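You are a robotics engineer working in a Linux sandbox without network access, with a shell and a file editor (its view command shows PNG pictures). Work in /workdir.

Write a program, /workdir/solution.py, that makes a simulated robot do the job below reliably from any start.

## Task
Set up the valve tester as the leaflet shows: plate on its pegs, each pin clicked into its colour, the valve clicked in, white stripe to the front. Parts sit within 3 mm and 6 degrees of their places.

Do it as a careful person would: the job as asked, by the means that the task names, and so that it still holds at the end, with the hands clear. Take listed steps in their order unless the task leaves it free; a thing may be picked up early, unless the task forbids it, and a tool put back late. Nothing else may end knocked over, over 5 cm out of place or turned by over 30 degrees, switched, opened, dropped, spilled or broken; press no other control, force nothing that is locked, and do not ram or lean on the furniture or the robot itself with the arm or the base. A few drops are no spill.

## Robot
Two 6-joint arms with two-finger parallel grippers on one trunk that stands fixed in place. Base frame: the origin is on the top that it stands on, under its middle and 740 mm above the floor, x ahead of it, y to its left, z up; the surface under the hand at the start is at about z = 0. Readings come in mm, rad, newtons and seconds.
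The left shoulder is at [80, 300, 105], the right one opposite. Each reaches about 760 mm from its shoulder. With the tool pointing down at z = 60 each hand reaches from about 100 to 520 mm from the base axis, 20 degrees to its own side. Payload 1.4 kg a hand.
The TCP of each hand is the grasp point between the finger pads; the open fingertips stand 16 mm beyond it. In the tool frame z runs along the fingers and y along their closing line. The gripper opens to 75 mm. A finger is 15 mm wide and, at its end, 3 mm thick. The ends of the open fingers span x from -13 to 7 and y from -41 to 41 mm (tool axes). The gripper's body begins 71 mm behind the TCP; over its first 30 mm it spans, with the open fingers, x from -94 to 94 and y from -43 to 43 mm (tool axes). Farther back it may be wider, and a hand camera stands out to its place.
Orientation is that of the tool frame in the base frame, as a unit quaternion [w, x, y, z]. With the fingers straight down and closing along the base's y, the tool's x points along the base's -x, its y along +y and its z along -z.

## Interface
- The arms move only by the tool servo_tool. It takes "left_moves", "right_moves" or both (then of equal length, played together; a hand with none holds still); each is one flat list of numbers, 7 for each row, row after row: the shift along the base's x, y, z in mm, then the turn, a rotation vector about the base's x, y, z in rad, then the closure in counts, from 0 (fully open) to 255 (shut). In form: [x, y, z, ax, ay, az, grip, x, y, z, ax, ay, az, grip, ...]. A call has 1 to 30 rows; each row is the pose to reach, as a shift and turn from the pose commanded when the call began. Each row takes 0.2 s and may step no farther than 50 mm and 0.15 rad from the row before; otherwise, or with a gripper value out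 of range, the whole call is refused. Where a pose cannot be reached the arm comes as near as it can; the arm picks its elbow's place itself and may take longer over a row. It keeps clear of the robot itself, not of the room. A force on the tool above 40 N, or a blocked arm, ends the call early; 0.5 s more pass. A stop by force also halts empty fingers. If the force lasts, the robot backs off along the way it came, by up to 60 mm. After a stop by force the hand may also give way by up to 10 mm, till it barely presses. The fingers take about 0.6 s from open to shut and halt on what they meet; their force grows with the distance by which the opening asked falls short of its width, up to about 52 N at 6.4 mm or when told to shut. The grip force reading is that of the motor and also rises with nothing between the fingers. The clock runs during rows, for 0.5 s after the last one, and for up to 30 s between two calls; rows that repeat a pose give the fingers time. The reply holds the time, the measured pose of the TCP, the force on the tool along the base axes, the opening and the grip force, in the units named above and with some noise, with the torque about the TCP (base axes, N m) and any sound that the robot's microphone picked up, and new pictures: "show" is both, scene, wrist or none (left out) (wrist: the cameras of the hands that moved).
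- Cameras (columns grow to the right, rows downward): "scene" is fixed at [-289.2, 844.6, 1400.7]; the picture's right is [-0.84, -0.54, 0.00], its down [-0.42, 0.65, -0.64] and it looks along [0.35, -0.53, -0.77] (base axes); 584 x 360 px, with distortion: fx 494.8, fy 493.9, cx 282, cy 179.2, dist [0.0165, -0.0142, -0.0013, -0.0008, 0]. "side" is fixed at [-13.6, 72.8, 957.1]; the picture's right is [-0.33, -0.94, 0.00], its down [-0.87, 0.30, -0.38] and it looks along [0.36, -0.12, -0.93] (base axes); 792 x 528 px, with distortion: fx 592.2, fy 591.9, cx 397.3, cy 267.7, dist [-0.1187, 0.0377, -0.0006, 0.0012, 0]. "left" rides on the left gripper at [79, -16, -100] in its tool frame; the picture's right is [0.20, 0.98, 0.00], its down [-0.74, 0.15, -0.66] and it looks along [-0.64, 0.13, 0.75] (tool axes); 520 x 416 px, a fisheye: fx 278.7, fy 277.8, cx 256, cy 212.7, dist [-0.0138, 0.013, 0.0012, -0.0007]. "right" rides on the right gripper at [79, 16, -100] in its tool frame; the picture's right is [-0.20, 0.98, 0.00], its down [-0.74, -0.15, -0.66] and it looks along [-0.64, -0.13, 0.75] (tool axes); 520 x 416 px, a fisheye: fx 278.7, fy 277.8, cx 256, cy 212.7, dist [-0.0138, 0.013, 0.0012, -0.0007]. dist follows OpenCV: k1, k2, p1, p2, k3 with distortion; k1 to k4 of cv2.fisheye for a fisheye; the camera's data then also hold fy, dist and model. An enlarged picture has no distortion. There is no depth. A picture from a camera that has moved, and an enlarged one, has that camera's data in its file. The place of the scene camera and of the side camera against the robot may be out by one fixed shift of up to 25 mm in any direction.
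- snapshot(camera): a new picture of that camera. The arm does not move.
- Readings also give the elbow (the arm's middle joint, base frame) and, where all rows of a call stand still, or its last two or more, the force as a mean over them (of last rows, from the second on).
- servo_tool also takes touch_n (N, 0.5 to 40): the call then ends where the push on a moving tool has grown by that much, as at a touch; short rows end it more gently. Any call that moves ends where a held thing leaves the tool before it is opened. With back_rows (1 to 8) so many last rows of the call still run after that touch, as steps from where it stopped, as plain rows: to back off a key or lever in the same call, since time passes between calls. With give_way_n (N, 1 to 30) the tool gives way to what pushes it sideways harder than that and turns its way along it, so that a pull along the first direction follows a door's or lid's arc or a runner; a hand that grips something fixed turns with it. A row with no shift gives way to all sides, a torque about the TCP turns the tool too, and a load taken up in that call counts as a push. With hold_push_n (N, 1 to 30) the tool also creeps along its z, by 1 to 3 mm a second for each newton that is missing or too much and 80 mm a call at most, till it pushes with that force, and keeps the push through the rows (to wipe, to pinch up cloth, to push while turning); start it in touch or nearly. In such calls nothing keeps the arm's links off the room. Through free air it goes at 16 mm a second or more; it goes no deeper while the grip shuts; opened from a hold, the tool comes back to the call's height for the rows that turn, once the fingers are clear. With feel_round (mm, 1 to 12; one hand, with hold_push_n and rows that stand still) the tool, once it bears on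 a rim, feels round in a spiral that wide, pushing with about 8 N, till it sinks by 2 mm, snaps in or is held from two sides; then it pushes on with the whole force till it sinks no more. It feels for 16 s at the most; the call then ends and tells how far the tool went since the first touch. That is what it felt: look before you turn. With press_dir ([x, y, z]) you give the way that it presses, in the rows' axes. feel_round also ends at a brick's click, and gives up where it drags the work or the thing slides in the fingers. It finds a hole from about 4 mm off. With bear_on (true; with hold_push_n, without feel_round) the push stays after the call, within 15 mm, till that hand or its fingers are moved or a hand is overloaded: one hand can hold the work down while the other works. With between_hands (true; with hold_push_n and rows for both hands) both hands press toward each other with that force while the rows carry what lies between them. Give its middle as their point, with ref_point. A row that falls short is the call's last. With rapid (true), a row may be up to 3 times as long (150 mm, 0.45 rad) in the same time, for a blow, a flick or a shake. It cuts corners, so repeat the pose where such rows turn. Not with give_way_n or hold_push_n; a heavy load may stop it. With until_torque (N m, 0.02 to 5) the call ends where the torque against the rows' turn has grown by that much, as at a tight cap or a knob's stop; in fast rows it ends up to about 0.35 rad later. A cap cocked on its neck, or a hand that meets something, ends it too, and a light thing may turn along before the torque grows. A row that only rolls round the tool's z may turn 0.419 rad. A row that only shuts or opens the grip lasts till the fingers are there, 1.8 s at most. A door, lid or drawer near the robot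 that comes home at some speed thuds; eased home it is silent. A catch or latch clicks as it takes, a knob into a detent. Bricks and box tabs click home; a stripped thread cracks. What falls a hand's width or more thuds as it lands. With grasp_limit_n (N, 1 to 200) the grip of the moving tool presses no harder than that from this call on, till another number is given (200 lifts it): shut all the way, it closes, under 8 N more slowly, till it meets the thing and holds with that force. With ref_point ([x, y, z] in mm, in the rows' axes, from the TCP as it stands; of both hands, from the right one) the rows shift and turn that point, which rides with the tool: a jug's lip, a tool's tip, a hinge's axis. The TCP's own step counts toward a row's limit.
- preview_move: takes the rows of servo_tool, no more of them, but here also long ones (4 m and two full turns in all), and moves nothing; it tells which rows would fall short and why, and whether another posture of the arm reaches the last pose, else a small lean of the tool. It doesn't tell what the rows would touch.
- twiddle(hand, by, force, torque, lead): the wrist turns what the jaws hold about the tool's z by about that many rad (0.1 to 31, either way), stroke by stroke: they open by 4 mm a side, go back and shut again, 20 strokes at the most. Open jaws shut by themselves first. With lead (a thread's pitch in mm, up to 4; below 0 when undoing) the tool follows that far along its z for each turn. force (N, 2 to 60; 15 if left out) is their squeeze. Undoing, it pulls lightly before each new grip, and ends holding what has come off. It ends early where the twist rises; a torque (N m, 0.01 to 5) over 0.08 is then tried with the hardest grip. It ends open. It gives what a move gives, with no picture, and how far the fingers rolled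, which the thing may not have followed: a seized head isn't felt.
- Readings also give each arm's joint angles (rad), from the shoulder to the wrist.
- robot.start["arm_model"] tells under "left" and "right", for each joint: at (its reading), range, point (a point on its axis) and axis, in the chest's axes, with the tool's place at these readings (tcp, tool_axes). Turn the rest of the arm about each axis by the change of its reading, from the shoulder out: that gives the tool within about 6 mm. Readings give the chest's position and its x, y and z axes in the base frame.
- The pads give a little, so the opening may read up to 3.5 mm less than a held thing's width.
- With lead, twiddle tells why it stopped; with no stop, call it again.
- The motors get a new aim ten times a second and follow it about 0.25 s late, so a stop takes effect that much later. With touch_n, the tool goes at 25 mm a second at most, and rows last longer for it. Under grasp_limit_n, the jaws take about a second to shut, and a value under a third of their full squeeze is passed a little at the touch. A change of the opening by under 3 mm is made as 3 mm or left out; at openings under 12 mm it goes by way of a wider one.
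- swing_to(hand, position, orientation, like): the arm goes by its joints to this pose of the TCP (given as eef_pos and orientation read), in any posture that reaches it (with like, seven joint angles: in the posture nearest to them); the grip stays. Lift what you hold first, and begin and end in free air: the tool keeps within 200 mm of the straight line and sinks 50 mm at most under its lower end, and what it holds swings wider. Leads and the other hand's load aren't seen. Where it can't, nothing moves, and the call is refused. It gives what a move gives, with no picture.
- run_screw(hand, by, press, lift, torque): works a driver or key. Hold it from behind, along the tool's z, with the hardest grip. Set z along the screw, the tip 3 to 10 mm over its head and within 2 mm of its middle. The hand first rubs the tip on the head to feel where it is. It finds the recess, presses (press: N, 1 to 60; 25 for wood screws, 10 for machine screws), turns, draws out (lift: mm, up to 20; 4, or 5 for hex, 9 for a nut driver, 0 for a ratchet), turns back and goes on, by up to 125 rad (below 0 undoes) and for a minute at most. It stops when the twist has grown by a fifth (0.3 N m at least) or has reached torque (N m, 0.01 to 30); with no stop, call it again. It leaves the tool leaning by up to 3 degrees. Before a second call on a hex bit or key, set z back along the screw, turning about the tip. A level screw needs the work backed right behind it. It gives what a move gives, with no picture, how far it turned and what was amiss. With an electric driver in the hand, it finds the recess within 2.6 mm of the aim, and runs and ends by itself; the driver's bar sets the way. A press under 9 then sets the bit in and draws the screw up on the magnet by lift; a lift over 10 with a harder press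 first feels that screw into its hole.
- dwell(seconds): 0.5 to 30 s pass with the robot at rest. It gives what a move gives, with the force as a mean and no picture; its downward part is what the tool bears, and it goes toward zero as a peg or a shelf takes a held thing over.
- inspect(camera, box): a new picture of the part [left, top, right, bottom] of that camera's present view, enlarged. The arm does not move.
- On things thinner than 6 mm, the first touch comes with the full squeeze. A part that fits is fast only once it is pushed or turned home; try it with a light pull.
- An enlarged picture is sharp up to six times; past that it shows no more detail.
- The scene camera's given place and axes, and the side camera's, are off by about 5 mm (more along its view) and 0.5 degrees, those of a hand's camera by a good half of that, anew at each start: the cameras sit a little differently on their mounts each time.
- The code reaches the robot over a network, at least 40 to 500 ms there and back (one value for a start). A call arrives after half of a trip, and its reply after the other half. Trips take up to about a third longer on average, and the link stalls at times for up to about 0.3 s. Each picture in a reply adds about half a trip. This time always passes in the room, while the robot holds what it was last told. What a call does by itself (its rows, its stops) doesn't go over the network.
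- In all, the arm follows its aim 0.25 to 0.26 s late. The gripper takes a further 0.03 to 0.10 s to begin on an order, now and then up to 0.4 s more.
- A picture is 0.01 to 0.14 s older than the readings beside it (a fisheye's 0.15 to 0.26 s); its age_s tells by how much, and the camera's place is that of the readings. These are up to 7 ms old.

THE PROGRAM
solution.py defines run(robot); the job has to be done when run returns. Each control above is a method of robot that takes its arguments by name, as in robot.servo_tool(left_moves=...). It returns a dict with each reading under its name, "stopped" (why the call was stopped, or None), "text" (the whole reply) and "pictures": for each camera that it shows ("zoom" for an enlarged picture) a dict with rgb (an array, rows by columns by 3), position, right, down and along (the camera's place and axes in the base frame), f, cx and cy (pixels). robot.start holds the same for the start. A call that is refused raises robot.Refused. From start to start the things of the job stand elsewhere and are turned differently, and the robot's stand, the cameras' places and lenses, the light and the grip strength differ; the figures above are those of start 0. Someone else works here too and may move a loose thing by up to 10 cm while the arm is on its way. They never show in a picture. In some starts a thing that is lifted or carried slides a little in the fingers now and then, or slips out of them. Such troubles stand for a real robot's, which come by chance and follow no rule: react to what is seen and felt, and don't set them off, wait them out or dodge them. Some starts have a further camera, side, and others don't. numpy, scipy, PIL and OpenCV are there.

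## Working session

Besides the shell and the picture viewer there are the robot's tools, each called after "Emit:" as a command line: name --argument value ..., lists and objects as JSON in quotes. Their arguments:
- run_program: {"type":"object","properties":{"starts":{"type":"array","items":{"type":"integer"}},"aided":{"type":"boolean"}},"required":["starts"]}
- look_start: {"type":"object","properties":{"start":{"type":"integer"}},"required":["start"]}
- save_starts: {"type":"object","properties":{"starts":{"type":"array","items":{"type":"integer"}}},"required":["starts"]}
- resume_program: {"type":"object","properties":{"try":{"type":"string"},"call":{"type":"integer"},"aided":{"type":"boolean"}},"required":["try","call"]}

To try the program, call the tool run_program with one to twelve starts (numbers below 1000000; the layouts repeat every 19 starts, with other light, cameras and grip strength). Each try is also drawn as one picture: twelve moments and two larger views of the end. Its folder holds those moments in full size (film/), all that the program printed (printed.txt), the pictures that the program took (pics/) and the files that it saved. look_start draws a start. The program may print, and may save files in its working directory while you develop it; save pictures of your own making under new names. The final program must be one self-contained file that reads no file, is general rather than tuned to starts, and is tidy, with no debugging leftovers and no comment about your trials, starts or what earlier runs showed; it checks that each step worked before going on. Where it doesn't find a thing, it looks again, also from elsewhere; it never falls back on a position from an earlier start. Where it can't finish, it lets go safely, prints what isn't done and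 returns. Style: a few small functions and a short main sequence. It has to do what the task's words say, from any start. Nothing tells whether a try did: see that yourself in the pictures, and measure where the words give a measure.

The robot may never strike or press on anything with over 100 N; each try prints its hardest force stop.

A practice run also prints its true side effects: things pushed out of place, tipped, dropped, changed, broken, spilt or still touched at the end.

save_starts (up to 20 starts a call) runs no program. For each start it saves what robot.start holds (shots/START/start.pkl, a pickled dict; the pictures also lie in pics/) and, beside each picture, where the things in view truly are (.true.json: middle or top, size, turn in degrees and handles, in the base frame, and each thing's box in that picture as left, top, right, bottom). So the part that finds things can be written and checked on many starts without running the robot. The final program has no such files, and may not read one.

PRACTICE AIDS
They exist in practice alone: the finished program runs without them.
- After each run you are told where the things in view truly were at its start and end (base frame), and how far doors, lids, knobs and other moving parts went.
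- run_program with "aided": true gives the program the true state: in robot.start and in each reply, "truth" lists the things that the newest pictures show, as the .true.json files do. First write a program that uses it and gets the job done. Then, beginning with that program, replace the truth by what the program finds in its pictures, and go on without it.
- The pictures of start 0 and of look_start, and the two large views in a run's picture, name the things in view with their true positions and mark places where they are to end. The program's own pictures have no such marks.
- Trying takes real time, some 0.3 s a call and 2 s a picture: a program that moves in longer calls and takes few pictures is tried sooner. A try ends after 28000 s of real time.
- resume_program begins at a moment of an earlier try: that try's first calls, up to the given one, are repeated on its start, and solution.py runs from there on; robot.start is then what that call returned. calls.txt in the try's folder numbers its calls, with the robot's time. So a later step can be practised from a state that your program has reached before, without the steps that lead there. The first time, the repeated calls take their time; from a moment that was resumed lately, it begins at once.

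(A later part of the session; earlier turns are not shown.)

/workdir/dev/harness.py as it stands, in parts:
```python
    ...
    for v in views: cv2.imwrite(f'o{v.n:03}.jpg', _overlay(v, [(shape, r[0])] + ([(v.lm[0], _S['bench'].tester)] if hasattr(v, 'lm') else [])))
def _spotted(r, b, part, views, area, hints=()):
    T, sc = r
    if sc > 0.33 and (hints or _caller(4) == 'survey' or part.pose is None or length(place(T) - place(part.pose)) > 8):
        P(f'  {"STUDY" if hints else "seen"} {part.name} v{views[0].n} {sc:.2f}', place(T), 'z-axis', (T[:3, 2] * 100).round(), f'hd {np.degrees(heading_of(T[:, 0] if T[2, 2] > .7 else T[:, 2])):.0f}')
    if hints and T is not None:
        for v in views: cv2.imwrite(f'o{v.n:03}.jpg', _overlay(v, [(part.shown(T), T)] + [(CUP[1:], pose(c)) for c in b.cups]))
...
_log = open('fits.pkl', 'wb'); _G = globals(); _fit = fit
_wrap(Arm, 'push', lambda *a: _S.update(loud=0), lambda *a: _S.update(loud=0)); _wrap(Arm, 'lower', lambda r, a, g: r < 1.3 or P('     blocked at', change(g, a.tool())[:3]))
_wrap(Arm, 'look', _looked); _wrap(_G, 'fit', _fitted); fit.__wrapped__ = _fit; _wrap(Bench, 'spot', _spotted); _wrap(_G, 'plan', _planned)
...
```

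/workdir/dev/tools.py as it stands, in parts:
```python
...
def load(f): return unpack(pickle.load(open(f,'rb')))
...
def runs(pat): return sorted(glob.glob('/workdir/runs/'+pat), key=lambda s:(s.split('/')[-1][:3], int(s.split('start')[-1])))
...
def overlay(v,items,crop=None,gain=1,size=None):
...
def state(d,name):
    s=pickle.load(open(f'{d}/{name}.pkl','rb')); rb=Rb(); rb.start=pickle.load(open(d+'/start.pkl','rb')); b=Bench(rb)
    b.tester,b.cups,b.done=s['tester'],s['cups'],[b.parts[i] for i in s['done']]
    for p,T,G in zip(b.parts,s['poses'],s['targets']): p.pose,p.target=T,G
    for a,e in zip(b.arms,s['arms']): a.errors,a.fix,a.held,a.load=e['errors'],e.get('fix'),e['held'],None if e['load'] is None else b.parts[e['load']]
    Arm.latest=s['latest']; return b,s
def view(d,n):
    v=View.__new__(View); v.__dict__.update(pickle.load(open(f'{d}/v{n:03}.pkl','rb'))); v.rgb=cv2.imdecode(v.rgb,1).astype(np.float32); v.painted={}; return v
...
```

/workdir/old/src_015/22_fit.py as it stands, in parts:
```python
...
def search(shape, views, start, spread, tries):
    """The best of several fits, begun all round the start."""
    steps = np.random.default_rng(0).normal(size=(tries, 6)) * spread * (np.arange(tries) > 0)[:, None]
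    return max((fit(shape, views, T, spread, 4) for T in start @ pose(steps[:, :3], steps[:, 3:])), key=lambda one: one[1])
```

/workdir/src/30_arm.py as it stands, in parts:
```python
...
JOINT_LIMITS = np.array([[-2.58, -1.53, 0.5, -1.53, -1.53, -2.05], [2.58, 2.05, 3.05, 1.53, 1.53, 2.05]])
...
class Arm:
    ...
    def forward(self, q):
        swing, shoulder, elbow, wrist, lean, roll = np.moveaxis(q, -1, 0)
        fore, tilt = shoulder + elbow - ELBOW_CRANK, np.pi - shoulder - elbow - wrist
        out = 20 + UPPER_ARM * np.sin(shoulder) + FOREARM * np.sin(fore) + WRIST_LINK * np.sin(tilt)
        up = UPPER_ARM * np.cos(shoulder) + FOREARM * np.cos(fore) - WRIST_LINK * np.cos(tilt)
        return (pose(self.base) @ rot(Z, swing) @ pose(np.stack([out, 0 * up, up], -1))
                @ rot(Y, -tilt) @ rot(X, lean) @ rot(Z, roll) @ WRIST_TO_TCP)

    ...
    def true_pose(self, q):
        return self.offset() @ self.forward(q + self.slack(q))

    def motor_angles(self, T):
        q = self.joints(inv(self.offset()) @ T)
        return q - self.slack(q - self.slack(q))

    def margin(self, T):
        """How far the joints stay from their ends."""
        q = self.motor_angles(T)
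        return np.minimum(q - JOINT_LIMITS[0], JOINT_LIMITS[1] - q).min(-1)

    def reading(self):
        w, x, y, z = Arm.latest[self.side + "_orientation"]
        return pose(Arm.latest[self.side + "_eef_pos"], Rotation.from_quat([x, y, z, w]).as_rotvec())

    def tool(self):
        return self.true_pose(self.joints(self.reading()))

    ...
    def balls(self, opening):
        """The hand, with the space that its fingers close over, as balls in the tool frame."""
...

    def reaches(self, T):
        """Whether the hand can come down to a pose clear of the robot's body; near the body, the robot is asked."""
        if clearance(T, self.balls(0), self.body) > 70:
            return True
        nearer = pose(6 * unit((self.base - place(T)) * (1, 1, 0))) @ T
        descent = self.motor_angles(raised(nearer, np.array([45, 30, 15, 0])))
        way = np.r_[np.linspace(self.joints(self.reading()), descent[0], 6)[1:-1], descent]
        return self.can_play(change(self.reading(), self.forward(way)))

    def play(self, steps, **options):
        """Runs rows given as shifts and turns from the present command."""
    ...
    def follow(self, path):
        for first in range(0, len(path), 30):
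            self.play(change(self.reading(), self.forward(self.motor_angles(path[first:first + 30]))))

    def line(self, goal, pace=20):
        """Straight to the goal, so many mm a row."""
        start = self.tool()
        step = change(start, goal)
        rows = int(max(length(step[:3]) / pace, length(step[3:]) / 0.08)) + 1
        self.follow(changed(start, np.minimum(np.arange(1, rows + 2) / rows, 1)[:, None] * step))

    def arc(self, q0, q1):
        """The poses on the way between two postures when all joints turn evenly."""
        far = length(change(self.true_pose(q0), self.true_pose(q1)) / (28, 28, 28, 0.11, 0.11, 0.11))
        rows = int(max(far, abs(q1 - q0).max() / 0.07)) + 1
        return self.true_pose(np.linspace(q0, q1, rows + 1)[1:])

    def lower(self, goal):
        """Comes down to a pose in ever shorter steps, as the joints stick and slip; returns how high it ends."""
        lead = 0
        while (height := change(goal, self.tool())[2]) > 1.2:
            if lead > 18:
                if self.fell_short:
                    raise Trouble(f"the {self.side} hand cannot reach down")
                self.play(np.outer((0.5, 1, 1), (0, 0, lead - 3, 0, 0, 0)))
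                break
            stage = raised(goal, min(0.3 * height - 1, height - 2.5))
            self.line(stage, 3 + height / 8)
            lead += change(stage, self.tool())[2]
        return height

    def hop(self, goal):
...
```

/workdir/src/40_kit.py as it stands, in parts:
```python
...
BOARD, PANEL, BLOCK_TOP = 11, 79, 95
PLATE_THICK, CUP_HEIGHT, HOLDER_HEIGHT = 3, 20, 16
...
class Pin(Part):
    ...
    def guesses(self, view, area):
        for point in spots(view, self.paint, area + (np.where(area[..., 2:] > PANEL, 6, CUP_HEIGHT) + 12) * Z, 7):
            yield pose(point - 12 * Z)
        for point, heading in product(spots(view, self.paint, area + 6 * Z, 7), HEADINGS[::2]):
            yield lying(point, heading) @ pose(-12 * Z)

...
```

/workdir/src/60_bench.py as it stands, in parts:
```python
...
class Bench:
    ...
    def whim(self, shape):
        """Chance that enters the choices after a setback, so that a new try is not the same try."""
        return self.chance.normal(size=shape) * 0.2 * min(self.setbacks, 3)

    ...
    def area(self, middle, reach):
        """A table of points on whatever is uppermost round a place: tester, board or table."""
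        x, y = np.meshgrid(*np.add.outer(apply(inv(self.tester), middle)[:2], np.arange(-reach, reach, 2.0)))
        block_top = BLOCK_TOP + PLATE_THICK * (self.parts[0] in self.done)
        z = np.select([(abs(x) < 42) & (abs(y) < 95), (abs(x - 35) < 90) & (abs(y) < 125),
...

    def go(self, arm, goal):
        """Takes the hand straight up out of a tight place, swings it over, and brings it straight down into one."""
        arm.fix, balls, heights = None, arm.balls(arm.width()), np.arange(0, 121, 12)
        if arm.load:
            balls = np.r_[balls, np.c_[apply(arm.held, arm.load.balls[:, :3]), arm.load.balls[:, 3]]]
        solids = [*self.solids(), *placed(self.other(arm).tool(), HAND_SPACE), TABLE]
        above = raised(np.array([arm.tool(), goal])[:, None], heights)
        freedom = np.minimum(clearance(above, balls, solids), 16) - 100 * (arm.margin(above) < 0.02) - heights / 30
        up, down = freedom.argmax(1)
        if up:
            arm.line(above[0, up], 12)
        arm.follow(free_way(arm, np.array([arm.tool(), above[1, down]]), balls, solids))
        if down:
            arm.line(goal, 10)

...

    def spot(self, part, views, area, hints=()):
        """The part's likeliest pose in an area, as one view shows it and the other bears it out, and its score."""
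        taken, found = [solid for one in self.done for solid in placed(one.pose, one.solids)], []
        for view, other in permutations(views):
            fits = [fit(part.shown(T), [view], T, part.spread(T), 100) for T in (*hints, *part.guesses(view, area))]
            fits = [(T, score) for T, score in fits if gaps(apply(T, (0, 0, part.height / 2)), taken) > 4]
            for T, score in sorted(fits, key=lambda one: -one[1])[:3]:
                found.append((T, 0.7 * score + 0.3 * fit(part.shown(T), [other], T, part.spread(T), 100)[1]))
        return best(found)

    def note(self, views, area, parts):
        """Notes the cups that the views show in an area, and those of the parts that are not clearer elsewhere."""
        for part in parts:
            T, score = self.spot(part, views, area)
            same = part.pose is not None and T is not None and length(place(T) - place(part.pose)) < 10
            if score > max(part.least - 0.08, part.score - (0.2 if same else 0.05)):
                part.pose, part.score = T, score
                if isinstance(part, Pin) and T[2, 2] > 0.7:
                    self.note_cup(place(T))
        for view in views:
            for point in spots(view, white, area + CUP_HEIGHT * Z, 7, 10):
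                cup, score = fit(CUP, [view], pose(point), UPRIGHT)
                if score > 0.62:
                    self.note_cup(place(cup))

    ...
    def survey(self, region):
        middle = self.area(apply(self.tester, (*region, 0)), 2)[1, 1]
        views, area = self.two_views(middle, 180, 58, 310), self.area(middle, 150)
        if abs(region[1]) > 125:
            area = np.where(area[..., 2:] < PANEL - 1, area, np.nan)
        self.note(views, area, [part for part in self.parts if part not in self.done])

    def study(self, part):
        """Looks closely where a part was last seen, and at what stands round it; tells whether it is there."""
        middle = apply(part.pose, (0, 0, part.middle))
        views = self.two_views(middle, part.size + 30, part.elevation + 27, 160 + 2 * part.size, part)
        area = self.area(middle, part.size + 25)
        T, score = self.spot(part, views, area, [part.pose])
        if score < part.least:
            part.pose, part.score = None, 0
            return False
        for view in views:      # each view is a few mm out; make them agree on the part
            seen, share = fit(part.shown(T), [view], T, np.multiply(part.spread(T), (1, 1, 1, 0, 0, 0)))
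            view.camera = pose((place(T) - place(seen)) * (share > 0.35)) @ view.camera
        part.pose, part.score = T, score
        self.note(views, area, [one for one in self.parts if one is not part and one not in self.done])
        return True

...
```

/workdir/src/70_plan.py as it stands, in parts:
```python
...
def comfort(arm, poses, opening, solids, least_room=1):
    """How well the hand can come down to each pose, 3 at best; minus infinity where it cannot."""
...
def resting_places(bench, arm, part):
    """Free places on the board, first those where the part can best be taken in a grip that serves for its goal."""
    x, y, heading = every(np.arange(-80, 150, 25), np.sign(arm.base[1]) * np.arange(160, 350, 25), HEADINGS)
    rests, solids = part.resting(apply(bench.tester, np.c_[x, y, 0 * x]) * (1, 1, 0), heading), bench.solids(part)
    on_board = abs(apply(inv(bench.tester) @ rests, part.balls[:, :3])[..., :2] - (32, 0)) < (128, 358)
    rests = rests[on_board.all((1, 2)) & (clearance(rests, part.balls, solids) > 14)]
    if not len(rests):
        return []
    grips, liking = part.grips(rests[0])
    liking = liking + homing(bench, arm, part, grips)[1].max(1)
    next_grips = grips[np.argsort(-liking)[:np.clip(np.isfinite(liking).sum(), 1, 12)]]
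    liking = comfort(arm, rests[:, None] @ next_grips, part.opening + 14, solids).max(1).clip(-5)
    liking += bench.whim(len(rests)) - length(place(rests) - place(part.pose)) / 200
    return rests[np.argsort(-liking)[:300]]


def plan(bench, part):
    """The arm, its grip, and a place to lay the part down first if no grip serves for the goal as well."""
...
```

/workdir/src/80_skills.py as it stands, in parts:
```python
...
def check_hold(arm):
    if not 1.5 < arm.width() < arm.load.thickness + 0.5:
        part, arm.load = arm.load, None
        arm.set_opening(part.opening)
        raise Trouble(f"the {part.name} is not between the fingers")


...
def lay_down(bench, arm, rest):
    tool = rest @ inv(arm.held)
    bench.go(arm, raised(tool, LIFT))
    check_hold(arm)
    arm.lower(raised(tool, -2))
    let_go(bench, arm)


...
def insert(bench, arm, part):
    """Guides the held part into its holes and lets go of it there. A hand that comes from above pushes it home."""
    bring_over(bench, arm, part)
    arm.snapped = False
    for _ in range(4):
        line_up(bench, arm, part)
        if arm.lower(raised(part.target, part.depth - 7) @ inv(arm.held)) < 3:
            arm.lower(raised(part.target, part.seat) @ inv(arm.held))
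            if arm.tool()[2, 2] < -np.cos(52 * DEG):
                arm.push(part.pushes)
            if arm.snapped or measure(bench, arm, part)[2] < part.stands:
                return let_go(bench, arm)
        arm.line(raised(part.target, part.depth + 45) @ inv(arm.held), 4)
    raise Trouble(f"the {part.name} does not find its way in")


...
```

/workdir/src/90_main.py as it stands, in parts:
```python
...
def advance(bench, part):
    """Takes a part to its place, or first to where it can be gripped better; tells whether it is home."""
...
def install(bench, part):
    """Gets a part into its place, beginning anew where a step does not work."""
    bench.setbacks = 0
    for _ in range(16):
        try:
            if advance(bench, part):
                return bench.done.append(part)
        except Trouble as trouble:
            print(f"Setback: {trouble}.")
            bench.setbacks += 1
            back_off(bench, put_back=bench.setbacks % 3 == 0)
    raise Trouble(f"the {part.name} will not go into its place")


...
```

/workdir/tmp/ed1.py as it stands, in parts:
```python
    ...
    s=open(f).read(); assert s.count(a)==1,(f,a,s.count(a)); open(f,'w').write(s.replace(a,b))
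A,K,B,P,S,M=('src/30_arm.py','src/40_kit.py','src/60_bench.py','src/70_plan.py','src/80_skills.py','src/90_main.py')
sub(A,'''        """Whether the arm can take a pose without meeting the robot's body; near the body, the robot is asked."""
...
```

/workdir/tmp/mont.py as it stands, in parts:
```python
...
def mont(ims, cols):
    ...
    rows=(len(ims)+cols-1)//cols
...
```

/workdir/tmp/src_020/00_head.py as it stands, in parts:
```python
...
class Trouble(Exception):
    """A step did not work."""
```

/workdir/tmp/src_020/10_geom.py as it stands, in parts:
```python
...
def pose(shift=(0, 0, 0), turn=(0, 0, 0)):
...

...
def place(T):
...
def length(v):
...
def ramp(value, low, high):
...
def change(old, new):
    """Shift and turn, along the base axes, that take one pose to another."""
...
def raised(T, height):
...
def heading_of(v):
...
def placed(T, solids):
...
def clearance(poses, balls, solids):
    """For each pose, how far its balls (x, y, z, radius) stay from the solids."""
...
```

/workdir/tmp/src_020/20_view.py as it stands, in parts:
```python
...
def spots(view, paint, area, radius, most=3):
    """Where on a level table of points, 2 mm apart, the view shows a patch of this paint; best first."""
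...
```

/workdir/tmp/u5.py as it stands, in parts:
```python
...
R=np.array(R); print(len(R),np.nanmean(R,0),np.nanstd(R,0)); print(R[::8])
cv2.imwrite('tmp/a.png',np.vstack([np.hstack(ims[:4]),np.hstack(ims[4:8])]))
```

```bash
cd /workdir && cp -r src tmp/src_022 && cat > tmp/edh.py <<'E'
def sub(f,a,b):
    s=open(f).read(); assert s.count(a)==1,(f,a,s.count(a)); open(f,'w').write(s.replace(a,b))
A,K,B,P,S,M=('src/30_arm.py','src/40_kit.py','src/60_bench.py','src/70_plan.py','src/80_skills.py','src/90_main.py')
E
cat > tmp/ed3.py <<'E'
exec(open('tmp/edh.py').read())
sub(A,'''    def lower(self, goal):
        """Comes down to a pose in ever shorter steps, as the joints stick and slip; returns how high it ends."""
        lead = 0
        while (height := change(goal, self.tool())[2]) > 1.2:
            if lead > 18:
                if self.fell_short:
                    raise Trouble(f"the {self.side} hand cannot reach down")
                self.play(np.outer((0.5, 1, 1), (0, 0, lead - 3, 0, 0, 0)))
                break
            stage = raised(goal, min(0.3 * height - 1, height - 2.5))
            self.line(stage, 3 + height / 8)
            lead += change(stage, self.tool())[2]
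        return height
''','''    def lower(self, goal, landing=False):
        """Comes down to a pose in ever shorter steps, as the joints stick and slip; returns how high it ends.

        After a landing, or where it is held up, it takes back what the command has got ahead of the hand.
        """
        lead = np.zeros(6)
        while (height := change(goal, self.tool())[2]) > 1.2 and lead[2] < (24 if landing else 18):
            stage = raised(goal, min((0.45 if landing else 0.3) * height - 1, height - 2.5))
            self.line(stage, 3 + height / 8)
            lead += change(stage, self.tool())
        if height > 1.2 and self.fell_short:
            raise Trouble(f"the {self.side} hand cannot reach down")
        if height > 1.2 or landing and lead[2] > 4:
            self.play(np.outer((0.25, 0.5, 0.75, 0.9, 0.9), lead))
        return height
''')
sub(A,'''            self.play(change(self.reading(), self.forward(self.motor_angles(path[first:first + 30]))))
''','''            stretch = path[first:first + 30]
            self.play(change(self.reading(), self.forward(self.motor_angles(stretch))))
            if length(place(self.tool()) - place(stretch[-1])) > 40:
                raise Trouble(f"the {self.side} arm falls short")
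''')
sub(A,'''        return self.true_pose(np.linspace(q0, q1, rows + 1)[1:])
''','''        return self.true_pose(np.linspace(q0, q1, rows + 1)[1:].clip(JOINT_LIMITS[0] + 0.06, JOINT_LIMITS[1] - 0.06))
''')
sub(A,'''    def reaches(self, T):''','''    def reaches(self, T, spare=6):''')
sub(A,'''self.body) > 70:''','''self.body) > 64 + spare:''')
sub(A,'''nearer = pose(6 * unit''','''nearer = pose(spare * unit''')
sub(B,'(arm.margin(above) < 0.02)','(arm.margin(above) < 0.05)')
sub(K,'''        for point in spots(view, self.paint, area + (np.where(area[..., 2:] > PANEL, 6, CUP_HEIGHT) + 12) * Z, 7):
            yield pose(point - 12 * Z)
''','''        if self.target is not None:
            yield from raised(self.target, np.array([6, 14]))
        for point in spots(view, self.paint, area + (CUP_HEIGHT + 12) * Z, 7):
            if point[2] < PANEL:
                yield pose(point - 12 * Z)
''')
sub(B,'''    def spot(self, part, views, area, hints=()):''','''    def spot(self, part, views, area, known, hints=()):''')
sub(B,'''for one in self.done for solid in placed(one.pose, one.solids)]''','''for one in known for solid in placed(one.pose, one.solids)]''')
sub(B,'''    def note(self, views, area, parts):
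        """Notes the cups that the views show in an area, and those of the parts that are not clearer elsewhere."""
        for part in parts:
            T, score = self.spot(part, views, area)
''','''    def note(self, views, area, known):
        """Notes the cups that the views show in an area, and the parts that are not known or clearer elsewhere."""
        for part in (one for one in self.parts if one not in known):
            T, score = self.spot(part, views, area, known)
''')
sub(B,'''self.note(views, area, [part for part in self.parts if part not in self.done])''','''self.note(views, area, self.done)''')
sub(B,'''self.spot(part, views, area, [part.pose])''','''self.spot(part, views, area, self.done, [part.pose])''')
sub(B,'''self.note(views, area, [one for one in self.parts if one is not part and one not in self.done])''','''self.note(views, area, [*self.done, part])''')
sub(S,'arm.load.thickness + 0.5:','arm.load.thickness + 2:')
sub(S,'''    arm.lower(raised(tool, -2))
''','''    arm.lower(raised(tool, 8))
    arm.lower(raised(tool, -2), landing=True)
''')
sub(S,'''        if arm.lower(raised(part.target, part.depth - 7) @ inv(arm.held)) < 3:
            arm.lower(raised(part.target, part.seat) @ inv(arm.held))
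''','''        if part.seat + arm.lower(raised(part.target, part.seat) @ inv(arm.held), landing=True) < part.depth - 4:
''')
sub(M,'''    for _ in range(16):
        try:
            if advance(bench, part):
                return bench.done.append(part)
''','''    for attempt in range(16):
        try:
            if advance(bench, part):
                return bench.done.append(part)
            bench.setbacks += attempt > 1
''')
sub('dev/harness.py','def _spotted(r, b, part, views, area, hints=()):','def _spotted(r, b, part, views, area, known, hints=()):')
sub('dev/harness.py',"lambda r, a, g: r < 1.3","lambda r, a, g, **k: r < 1.3")
E
python3 tmp/ed3.py; grep -v "preview ref" runs/022_start199/out.txt | grep " plan \|=====\|TROUBLE\|STUDY" | cut -c1-190 | head -60; grep -v "preview ref" runs/022_start200/out.txt | grep " plan red\|STUDY red" | cut -c1-190
```

```text
[44 94s] ===== plate
[49 109s]   STUDY plate v21 0.92 [298.7 193.   10.4] z-axis [ -0.  -1. 100.] hd 4
[52 109s] plan plate 0.1s left tool z [ 11. -32. -94.] x [-31.  89. -34.] grip [-0.8  2.8 22.1] rest None
[90 178s] ===== blue pin
[95 195s]   STUDY blue pin v31 0.63 [ 288.  -327.7   29.9] z-axis [ -0.   0. 100.] hd -0
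[110 195s] plan blue pin 0.5s right tool z [ 37.  21. -91.] x [-78. -45. -42.] grip [-3.6 -2.1 25. ] rest None
[152 268s] ===== red pin
[158 285s]   STUDY red pin v43 0.72 [ 237.4 -303.4   29.8] z-axis [  0.   0. 100.] hd -0
[180 285s] plan red pin 0.3s right tool z [ 21.  37. -91.] x [-45. -78. -42.] grip [-2.1 -3.6 25. ] rest None
[228 365s] ===== yellow pin
[234 383s]   STUDY yellow pin v59 0.76 [ 287.5 -277.7   29.8] z-axis [ -0.   0. 100.] hd 0
[250 383s] plan yellow pin 0.3s right tool z [ 30.  30. -91.] x [-64. -64. -42.] grip [-3. -3. 25.] rest None
[292 456s] ===== green pin
[298 473s]   STUDY green pin v71 0.74 [ 253.  -235.    16.1] z-axis [ 59. -81.   0.] hd -54
[299 473s] plan green pin 2.5s right tool z [   0.   -0. -100.] x [-36.  93.  -0.] grip [-11.   0.  17.] rest [ 188.2 -233.1   17. ]
[331 545s]   STUDY green pin v75 0.82 [ 190.  -236.3   17.2] z-axis [-49.  87.  -1.] hd 119
[563 545s] plan green pin 5.9s right tool z [  -0.   -1. -100.] x [-49.  87.  -1.] grip [-11.  -0.   9.] rest [ 188.2 -233.1   17. ]
[592 690s]   STUDY green pin v79 0.84 [ 188.4 -234.2   16.8] z-axis [-50.  87.   1.] hd 120
[832 690s] plan green pin 6.2s right tool z [  -1.   -0. -100.] x [-50.  87.   1.] grip [-11.  -0.   9.] rest [ 188.2 -233.1   17. ]
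[859 835s]   STUDY green pin v83 0.86 [ 189.7 -233.3   16.8] z-axis [-50.  87.  -0.] hd 120
[1095 835s] plan green pin 6.1s right tool z [-13.  22. -97.] x [-48.  84.  26.] grip [-12.    0.    9.8] rest [ 188.2 -233.1   17. ]
[1123 977s]   STUDY green pin v87 0.83 [ 187.6 -231.6   16.9] z-axis [-49.  87.   2.] hd 120
[1364 977s] plan green pin 6.3s right tool z [ 12. -21. -97.] x [-48.  84. -24.] grip [-12.   -0.   12.2] rest [ 188.2 -233.1   17. ]
[1395 1131s]   STUDY green pin v91 0.82 [ 189.1 -232.6   16.6] z-axis [-50.  87.  -0.] hd 120
[1633 1131s] plan green pin 5.1s right tool z [-13.  22. -97.] x [-48.  84.  26.] grip [-12.    0.    9.8] rest [ 188.2 -233.1   17. ]
[1662 1277s]   STUDY green pin v95 0.85 [ 192.  -232.6   16.8] z-axis [-50.  86.   1.] hd 120
[1876 1277s] plan green pin 4.9s right tool z [-13.  23. -96.] x [-49.  83.  27.] grip [-12.    0.   13.8] rest [ 188.2 -233.1   17. ]
[1906 1412s]   STUDY green pin v99 0.84 [ 190.1 -234.1   17.7] z-axis [-50.  86.   1.] hd 120
[2154 1412s] plan green pin 4.3s right tool z [  -0.    1. -100.] x [-50.  86.   1.] grip [-11.  -0.   9.] rest [ 188.2 -233.1   17. ]
[2184 1561s]   STUDY green pin v103 0.84 [ 188.9 -233.9   16.9] z-axis [-51.  86.   0.] hd 121
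[2436 1561s] plan green pin 4.6s right tool z [  -0.    0. -100.] x [-51.  86.   0.] grip [-11.  -0.   9.] rest [ 188.2 -233.1   17. ]
[2465 1710s]   STUDY green pin v107 0.83 [ 191.1 -233.3   16.4] z-axis [-51.  86.   0.] hd 121
[2695 1710s] plan green pin 4.7s right tool z [-13.  22. -97.] x [-49.  83.  26.] grip [-12.    0.    9.8] rest [ 188.2 -233.1   17. ]
[2723 1847s]   STUDY green pin v111 0.85 [ 192.4 -235.1   16.1] z-axis [-50.  87.   0.] hd 120
[2906 1847s] plan green pin 0.9s right tool z [ 27. -47. -84.] x [ 42. -73.  54.] grip [-11.7   0.   20.6] rest None
[2966 2018s]   STUDY green pin v127 0.75 [ 295.8 -110.5  102.8] z-axis [ -0.   0. 100.] hd -0
[2966 2018s] plan green pin 0.4s right tool z [ 42.  -0. -91.] x [-91.  -0. -42.] grip [-4.2  0.  25. ] rest None
[3018 2101s] ===== black pin
[3024 2119s]   STUDY black pin v141 0.71 [ 238.5 -354.8   29.1] z-axis [  0.   0. 100.] hd -0
[3042 2119s] plan black pin 0.4s right tool z [ 30.  30. -91.] x [-64. -64. -42.] grip [-3. -3. 25.] rest None
[3083 2190s] ===== valve
[3089 2206s]   STUDY valve v153 0.67 [ 364.4 -297.8   29.2] z-axis [  0.   1. 100.] hd 24
[3089 2206s] plan valve 0.1s right tool z [ 46.  20. -87.] x [-79. -36. -50.] grip [-5.1  0.  91.9] rest None
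[273 424s]   STUDY red pin v58 0.77 [ 249.6 -241.1   17.2] z-axis [100.   5.  -0.] hd 3
[279 424s] plan red pin 3.1s right tool z [ 50.   3. -87.] x [-86.  -4. -50.] grip [-11.9   0.    6.2] rest [ 190.2 -233.9   17. ]
[313 493s]   STUDY red pin v62 0.88 [ 194.9 -235.2   16.4] z-axis [-50.  87.  -0.] hd 120
[564 493s] plan red pin 5.2s right tool z [   0.   -0. -100.] x [-50.  87.  -0.] grip [-11.  -0.   9.] rest [ 190.2 -233.9   17. ]
[589 564s]   STUDY red pin v66 0.87 [ 192.9 -235.2   17. ] z-axis [-49.  87.  -0.] hd 119
[848 564s] plan red pin 6.2s right tool z [   0.   -0. -100.] x [-49.  87.  -0.] grip [-11.  -0.   9.] rest [ 190.2 -233.9   17. ]
[873 636s]   STUDY red pin v70 0.86 [ 192.6 -233.8   16.3] z-axis [-49.  87.  -0.] hd 120
[1125 636s] plan red pin 5.7s right tool z [  -2.   -1. -100.] x [-49.  87.  -0.] grip [-11.  -0.   9.] rest [ 190.2 -233.9   17. ]
[1152 712s]   STUDY red pin v74 0.84 [ 193.5 -235.4   16.3] z-axis [-50.  87.  -0.] hd 120
[1406 712s] plan red pin 6.5s right tool z [  -1.   -1. -100.] x [-50.  87.  -0.] grip [-11.  -0.   9.] rest [ 190.2 -233.9   17. ]
[1433 789s]   STUDY red pin v78 0.86 [ 194.1 -233.4   16.8] z-axis [-50.  87.   0.] hd 120
[1683 789s] plan red pin 6.0s right tool z [  -1.   -0. -100.] x [-50.  87.   0.] grip [-11.  -0.   9.] rest [ 190.2 -233.9   17. ]
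[1709 864s]   STUDY red pin v82 0.85 [ 193.2 -233.    17.4] z-axis [-49.  87.  -0.] hd 119
[1971 864s] plan red pin 4.9s right tool z [   0.   -0. -100.] x [-49.  87.  -0.] grip [-11.  -0.   9.] rest [ 190.2 -233.9   17. ]
[1996 937s]   STUDY red pin v86 0.87 [ 193.6 -233.3   16.2] z-axis [-49.  87.  -0.] hd 120
[2250 937s] plan red pin 4.4s right tool z [   1.    0. -100.] x [-49.  87.  -0.] grip [-11.  -0.   9.] rest [ 190.2 -233.9   17. ]
[2279 1013s]   STUDY red pin v90 0.88 [ 189.3 -234.1   17. ] z-axis [-51.  86.   1.] hd 120
[2531 1013s] plan red pin 1.5s right tool z [ 14. -52. -84.] x [ 23. -81.  54.] grip [-11.7  -2.   20.3] rest None
[2587 1122s]   STUDY red pin v104 0.76 [293.2  44.7 112.6] z-axis [  2.   8. 100.] hd 45
[2588 1122s] plan red pin 0.5s left tool z [ -1. -49. -87.] x [ -2.  87. -49.] grip [ 3.  3. 25.] rest None
```

```bash
cd /workdir && cat > tmp/ed4.py <<'E'
exec(open('tmp/edh.py').read())
sub(P,'''    if not len(rests):
        return []
''','''    if not len(rests):
        return
''')
sub(P,'''    liking = comfort(arm, rests[:, None] @ next_grips, part.opening + 14, solids).max(1).clip(-5)
    liking += bench.whim(len(rests)) - length(place(rests) - place(part.pose)) / 200
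    return rests[np.argsort(-liking)[:300]]
''','''    tools = rests[:, None] @ next_grips
    ease = comfort(arm, tools, part.opening + 14, solids) - 2 * ramp(length(place(tools) - arm.base), 230, 130)
    liking = ease.max(1).clip(-5) + bench.whim(len(rests)) - length(place(rests) - place(part.pose)) / 200
    for index in np.argsort(-liking)[:300]:
        if arm.reaches(tools[index, ease[index].argmax()], spare=18):
            yield rests[index]
''')
E
python3 tmp/ed4.py; cat > tmp/x3.py <<'E'
exec(open('/workdir/dev/tools.py').read())
import time
Arm.reaches=lambda s,T,spare=6: True
for d in runs('02[12]*'):
    L=open(d+'/out.txt').read() if os.path.exists(d+'/out.txt') else ''
    import re
    plans=sorted(int(re.search(r'plan(\d+)',f).group(1)) for f in glob.glob(d+'/plan*.pkl'))
    seen=set()
    for m in re.finditer(r'\[(\d+) \d+s\] plan (\w+) pin .* rest \[(.*)\]',L):
        if m.group(2) in seen: continue
        seen.add(m.group(2))
        n=max(p for p in plans if p<=int(m.group(1))); b,s=state(d,f'plan{n}'); part=[p for p in b.parts if p.name.startswith(m.group(2))][0]
        arm,grip,rest=plan(b,part)
        if rest is None: print(d[-12:],'direct'); continue
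        old=part.pose; part.pose=rest; a2,g2,r2=plan(b,part)
        print(d[-12:],m.group(2),place(old).round(),'old',m.group(3),'new',place(rest).round(),'hd',round(np.degrees(heading_of(rest[:,2]))),a2.side,r2 is None,'body clearance',round(float(clearance(rest@g2,a2.balls(0),a2.body))),flush=True)
E
export OMP_NUM_THREADS=1; timeout 550 python3 tmp/x3.py
```

```text
021_start171 red [ 280. -242.   17.] old  238.5 -239.4   17.  new [ 314. -314.   17.] hd -90 right True body clearance 171
021_start172 blue [ 313. -226.   16.] old  301.8 -262.6   17.  new [ 302. -263.   17.] hd -75 right True body clearance 166
021_start172 yellow [ 304. -187.   18.] old  228.3 -186.1   17.  new [ 229. -161.   17.] hd 135 right True body clearance 44
021_start172 green [ 273. -137.   18.] old  228.8 -161.1   17.  new [ 229. -161.   17.] hd 135 right True body clearance 44
021_start178 yellow [ 281. -183.   17.] old  193.9 -178.2   17.  new [ 297. -275.   17.] hd -90 right True body clearance 144
021_start181 blue [ 272. -288.   17.] old  265.4 -332.9   17.  new [ 290. -333.   17.] hd -90 right True body clearance 157
021_start181 red [ 250. -242.   17.] old  189.7 -233.4   17.  new [ 315. -308.   17.] hd -90 right True body clearance 170
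021_start182 green [ 292. -260.   16.] old  236.6 -257.2   17.  new [ 362. -356.   17.] hd -105 right True body clearance 212
021_start182 black [ 290. -336.   17.] old  312.5 -381.7   17.  new [ 312. -382.   17.] hd -105 right True body clearance 181
021_start183 black [ 233. -269.   16.] old  226.3 -287.    17.  new [ 277. -263.   17.] hd -90 right True body clearance 122
021_start185 green [ 262. -145.   16.] old  186.1 -213.4   17.  new [ 285. -291.   17.] hd -90 right True body clearance 136
021_start185 black [ 255. -263.   17.] old  260.1 -265.    17.  new [ 285. -291.   17.] hd -75 right True body clearance 156
021_start187 yellow [ 340. -247.   16.] old  335.9 -337.7   17.  new [ 336. -338.   17.] hd -105 right True body clearance 181
021_start188 blue [ 323. -168.   18.] old  365.  -212.5   17.  new [ 365. -213.   17.] hd -105 right True body clearance 176
021_start188 green [240. -94.  18.] old  241.1 -135.7   17.  new [ 241. -136.   17.] hd -90 right True body clearance 87
022_start171 red [ 281. -242.   17.] old  239.1 -239.5   17.  new [ 315. -314.   17.] hd -90 right True body clearance 172
022_start171 green [ 274. -209.   17.] old  238.9 -214.5   17.  new [ 239. -189.   17.] hd 120 right True body clearance 65
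022_start191 blue [ 313. -227.   18.] old  350.4 -263.7   17.  new [ 350. -264.   17.] hd -90 right True body clearance 195
022_start191 yellow [ 303. -184.   17.] old  227. -186.   17. new [ 228. -161.   17.] hd 120 right True body clearance 49
022_start191 green [ 273. -137.   17.] old  227. -186.   17. new [ 253. -137.   17.] hd 180 right True body clearance 65
022_start192 blue [ 359. -332.   16.] old  372.5 -354.3   17.  new [ 373. -354.   17.] hd -135 right True body clearance 168
022_start192 green [ 283. -270.   17.] old  246.4 -281.2   17.  new [ 298. -380.   17.] hd -150 right True body clearance 95
022_start193 black [ 289. -275.   16.] old  311.5 -286.    17.  new [ 312. -286.   17.] hd -75 right True body clearance 180
022_start196 blue [ 355. -245.   17.] old  377.6 -253.2   17.  new [ 378. -253.   17.] hd -105 right True body clearance 197
022_start199 green [ 253. -235.   16.] old  188.2 -233.1   17.  new [ 314. -332.   17.] hd -90 right True body clearance 178
022_start200 blue [ 272. -289.   16.] old  266.2 -333.2   17.  new [ 291. -333.   17.] hd -120 right True body clearance 119
022_start200 red [ 250. -241.   17.] old  190.2 -233.9   17.  new [ 266. -308.   17.] hd -75 right True body clearance 144
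022_start203 black [ 286. -263.   16.] old  273.6 -282.5   17.  new [ 274. -283.   17.] hd -75 right True body clearance 143
022_start205 yellow [ 337. -225.   16.] old  365.3 -294.2   17.  new [ 365. -294.   17.] hd -90 right True body clearance 215
022_start208 yellow [ 271. -216.   17.] old  187.1 -235.3   17.  new [ 286. -336.   17.] hd -90 right True body clearance 155
```

```bash
cd /workdir && grep -v "preview ref" runs/022_start191/out.txt | sed -n '/===== valve/,$p' | cut -c1-200 | head -40; ls runs/022_start191/*.pkl | grep -v "/v[0-9]" | tr '\n' ' '
```

```text
[744 951s] ===== valve
   [747 960s] r n3 [0. 0. 0.]  pos [ 351.1 -188.2  225.4] F [2.4 1.1 2.6] w 75.0  
[750 965s]   STUDY valve v150 0.68 [ 404.1 -206.7   29.7] z-axis [  0.   0. 100.] hd 23
[750 965s] plan valve 0.1s right tool z [ 39.  31. -87.] x [-68. -54. -50.] grip [-4.9 -1.3 91.9] rest None
[750 965s] -- pick
   [751 968s] r n3 [0. 0. 0.]  pos [ 382.5 -264.9  220.3] F [-3.6  1.7 -3.8] w 55.0  
[755 972s]   fit look_again [152] 0.61 moved [-3.   2.5 -1.5  0.2 -0.9  0.9]
[759 978s]   fit look_again [153] 0.65 moved [ 1.1 -0.4  0.2 -0.3  0.3  0.4]
   [763 983s] r n3 [0. 0. 0.] {'grasp_limit_n': 200} pos [ 417.6 -198.1  130. ] F [-0.4 -1.1  1.2] w 24.6  
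   [764 986s] r n8 [-0.5 -0.1 38. ]  pos [ 416.  -198.6  163.1] F [3.2 0.3 1.9] w 0.0 stopped in row 8 (right hand): the held thing left the tool; the commanded pose is now the measured one {'stopped 
[764 986s] TROUBLE the right arm stopped: stopped in row 8 (right hand): the held thing left the tool; the commanded pose is now the measured one
[764 986s] -- back_off
   [769 995s] r n3 [0. 0. 0.]  pos [ 344.5 -213.8  222.2] F [ 0.9 -0.8  1.9] w 74.8  
[772 1000s]   STUDY valve v154 0.36 [ 426.8 -192.2   26.3] z-axis [  1.  -2. 100.] hd 72
[772 1000s] plan valve 0.1s right tool z [ 19.  63. -76.] x [-25. -71. -65.] grip [-6.8  0.  91.1] rest None
[772 1000s] -- pick
   [773 1003s] r n3 [0. 0. 0.]  pos [ 411.4 -250.6  197.5] F [-2.8  1.6 -3.4] w 54.8  
[779 1011s]   fit look_again [156] 0.31 moved [-1.   1.8  0.7 -0.2 -0.3 -1.3]
[782 1014s]   fit look_again [157] 0.31 moved [-1.4  0.6 -0.  -0.1 -0.6  0.4]
   [785 1018s] r n3 [0. 0. 0.] {'grasp_limit_n': 200} pos [ 441.6 -189.9  127.6] F [ 3.7 -1.1  1.2] w 0.0  
   [786 1020s] r n3 [0. 0. 0.]  pos [ 441.6 -189.7  127.6] F [3.4 0.1 1.7] w 54.8  
[786 1020s] TROUBLE the valve is not between the fingers
[786 1020s] -- back_off
   [792 1031s] r n3 [0. 0. 0.]  pos [ 372.7 -219.3  221.2] F [-0.5 -0.8  0.5] w 74.8  
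[795 1035s]   STUDY valve v158 0.36 [ 426.9 -193.3   26.4] z-axis [  1.  -3. 100.] hd 72
[795 1035s] plan valve 0.1s right tool z [ 19.  63. -75.] x [-25. -71. -66.] grip [-6.8  0.  91.1] rest None
[795 1035s] -- pick
   [796 1038s] r n3 [0. 0. 0.]  pos [ 426.8 -246.8  233.7] F [-2.5  1.  -2. ] w 54.8  
[800 1042s]   fit look_again [160] 0.29 moved [-0.8  1.   0.5 -0.2  0.2 -1. ]
[805 1047s]   fit look_again [161] 0.28 moved [-2.9  2.5  0.3 -0.5 -0.4 -0.3]
[805 1047s] TROUBLE the valve is not where it was
[805 1047s] -- back_off
   [811 1060s] r n3 [0. 0. 0.]  pos [ 362.1 -225.8  218.7] F [ 1.  -1.3  3.1] w 74.8  
[818 1069s] survey (10, -240) 1.1s cups [(275, -258), (277, -158), (276, -208), (326, -234), (327, -184)]
[822 1077s]   STUDY valve v166 0.42 [ 425.9 -194.2   26.8] z-axis [  6.  -1. 100.] hd 74
[822 1077s] plan valve 0.0s right tool z [ -4.  51. -86.] x [ -4. -86. -51.] grip [-4.9 -1.3 91.9] rest None
[822 1077s] -- pick
   [823 1080s] r n3 [0. 0. 0.]  pos [ 406.8 -228.7  219.7] F [-1.3  0.5 -0.9] w 54.8  
[827 1086s]   fit look_again [168] 0.29 moved [ 1.   0.  -0.  -0.6  0.6  0. ]
[831 1091s]   fit look_again [169] 0.27 moved [ 0.4  0.5  0.4 -0.2  0.9 -0. ]
runs/022_start191/cal.pkl runs/022_start191/fits.pkl runs/022_start191/plan128.pkl runs/022_start191/plan178.pkl runs/022_start191/plan223.pkl runs/022_start191/plan291.pkl runs/022_start191/plan327.pkl runs/022_start191/plan432.pkl runs/022_start191/plan48.pkl runs/022_start191/plan482.pkl runs/022_start191/plan517.pkl runs/022_start191/plan625.pkl runs/022_start191/plan677.pkl runs/022_start191/plan750.pkl runs/022_start191/plan772.pkl runs/022_start191/plan795.pkl runs/022_start191/plan822.pkl runs/022_start191/plan93.pkl runs/022_start191/start.pkl runs/022_start191/trouble764.pkl runs/022_start191/trouble786.pkl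 runs/022_start191/trouble805.pkl runs/022_start191/trouble831.pkl runs/022_start191/trouble874.pkl 
```

```bash
cd /workdir && cat > tmp/x4.py <<'E'
exec(open('/workdir/dev/tools.py').read())
d='/workdir/runs/022_start191'
ims=[]
for n in (150,151,154,155,156,164,165,166):
    v=view(d,n); im=overlay(v,[],crop=((425,-192,30),85),size=450); cv2.putText(im,str(n),(3,14),0,.5,(0,255,255)); ims.append(im)
cv2.imwrite('tmp/a.png',mont(ims,4))
E
python3 tmp/x4.py
```

```text
(no output)
```

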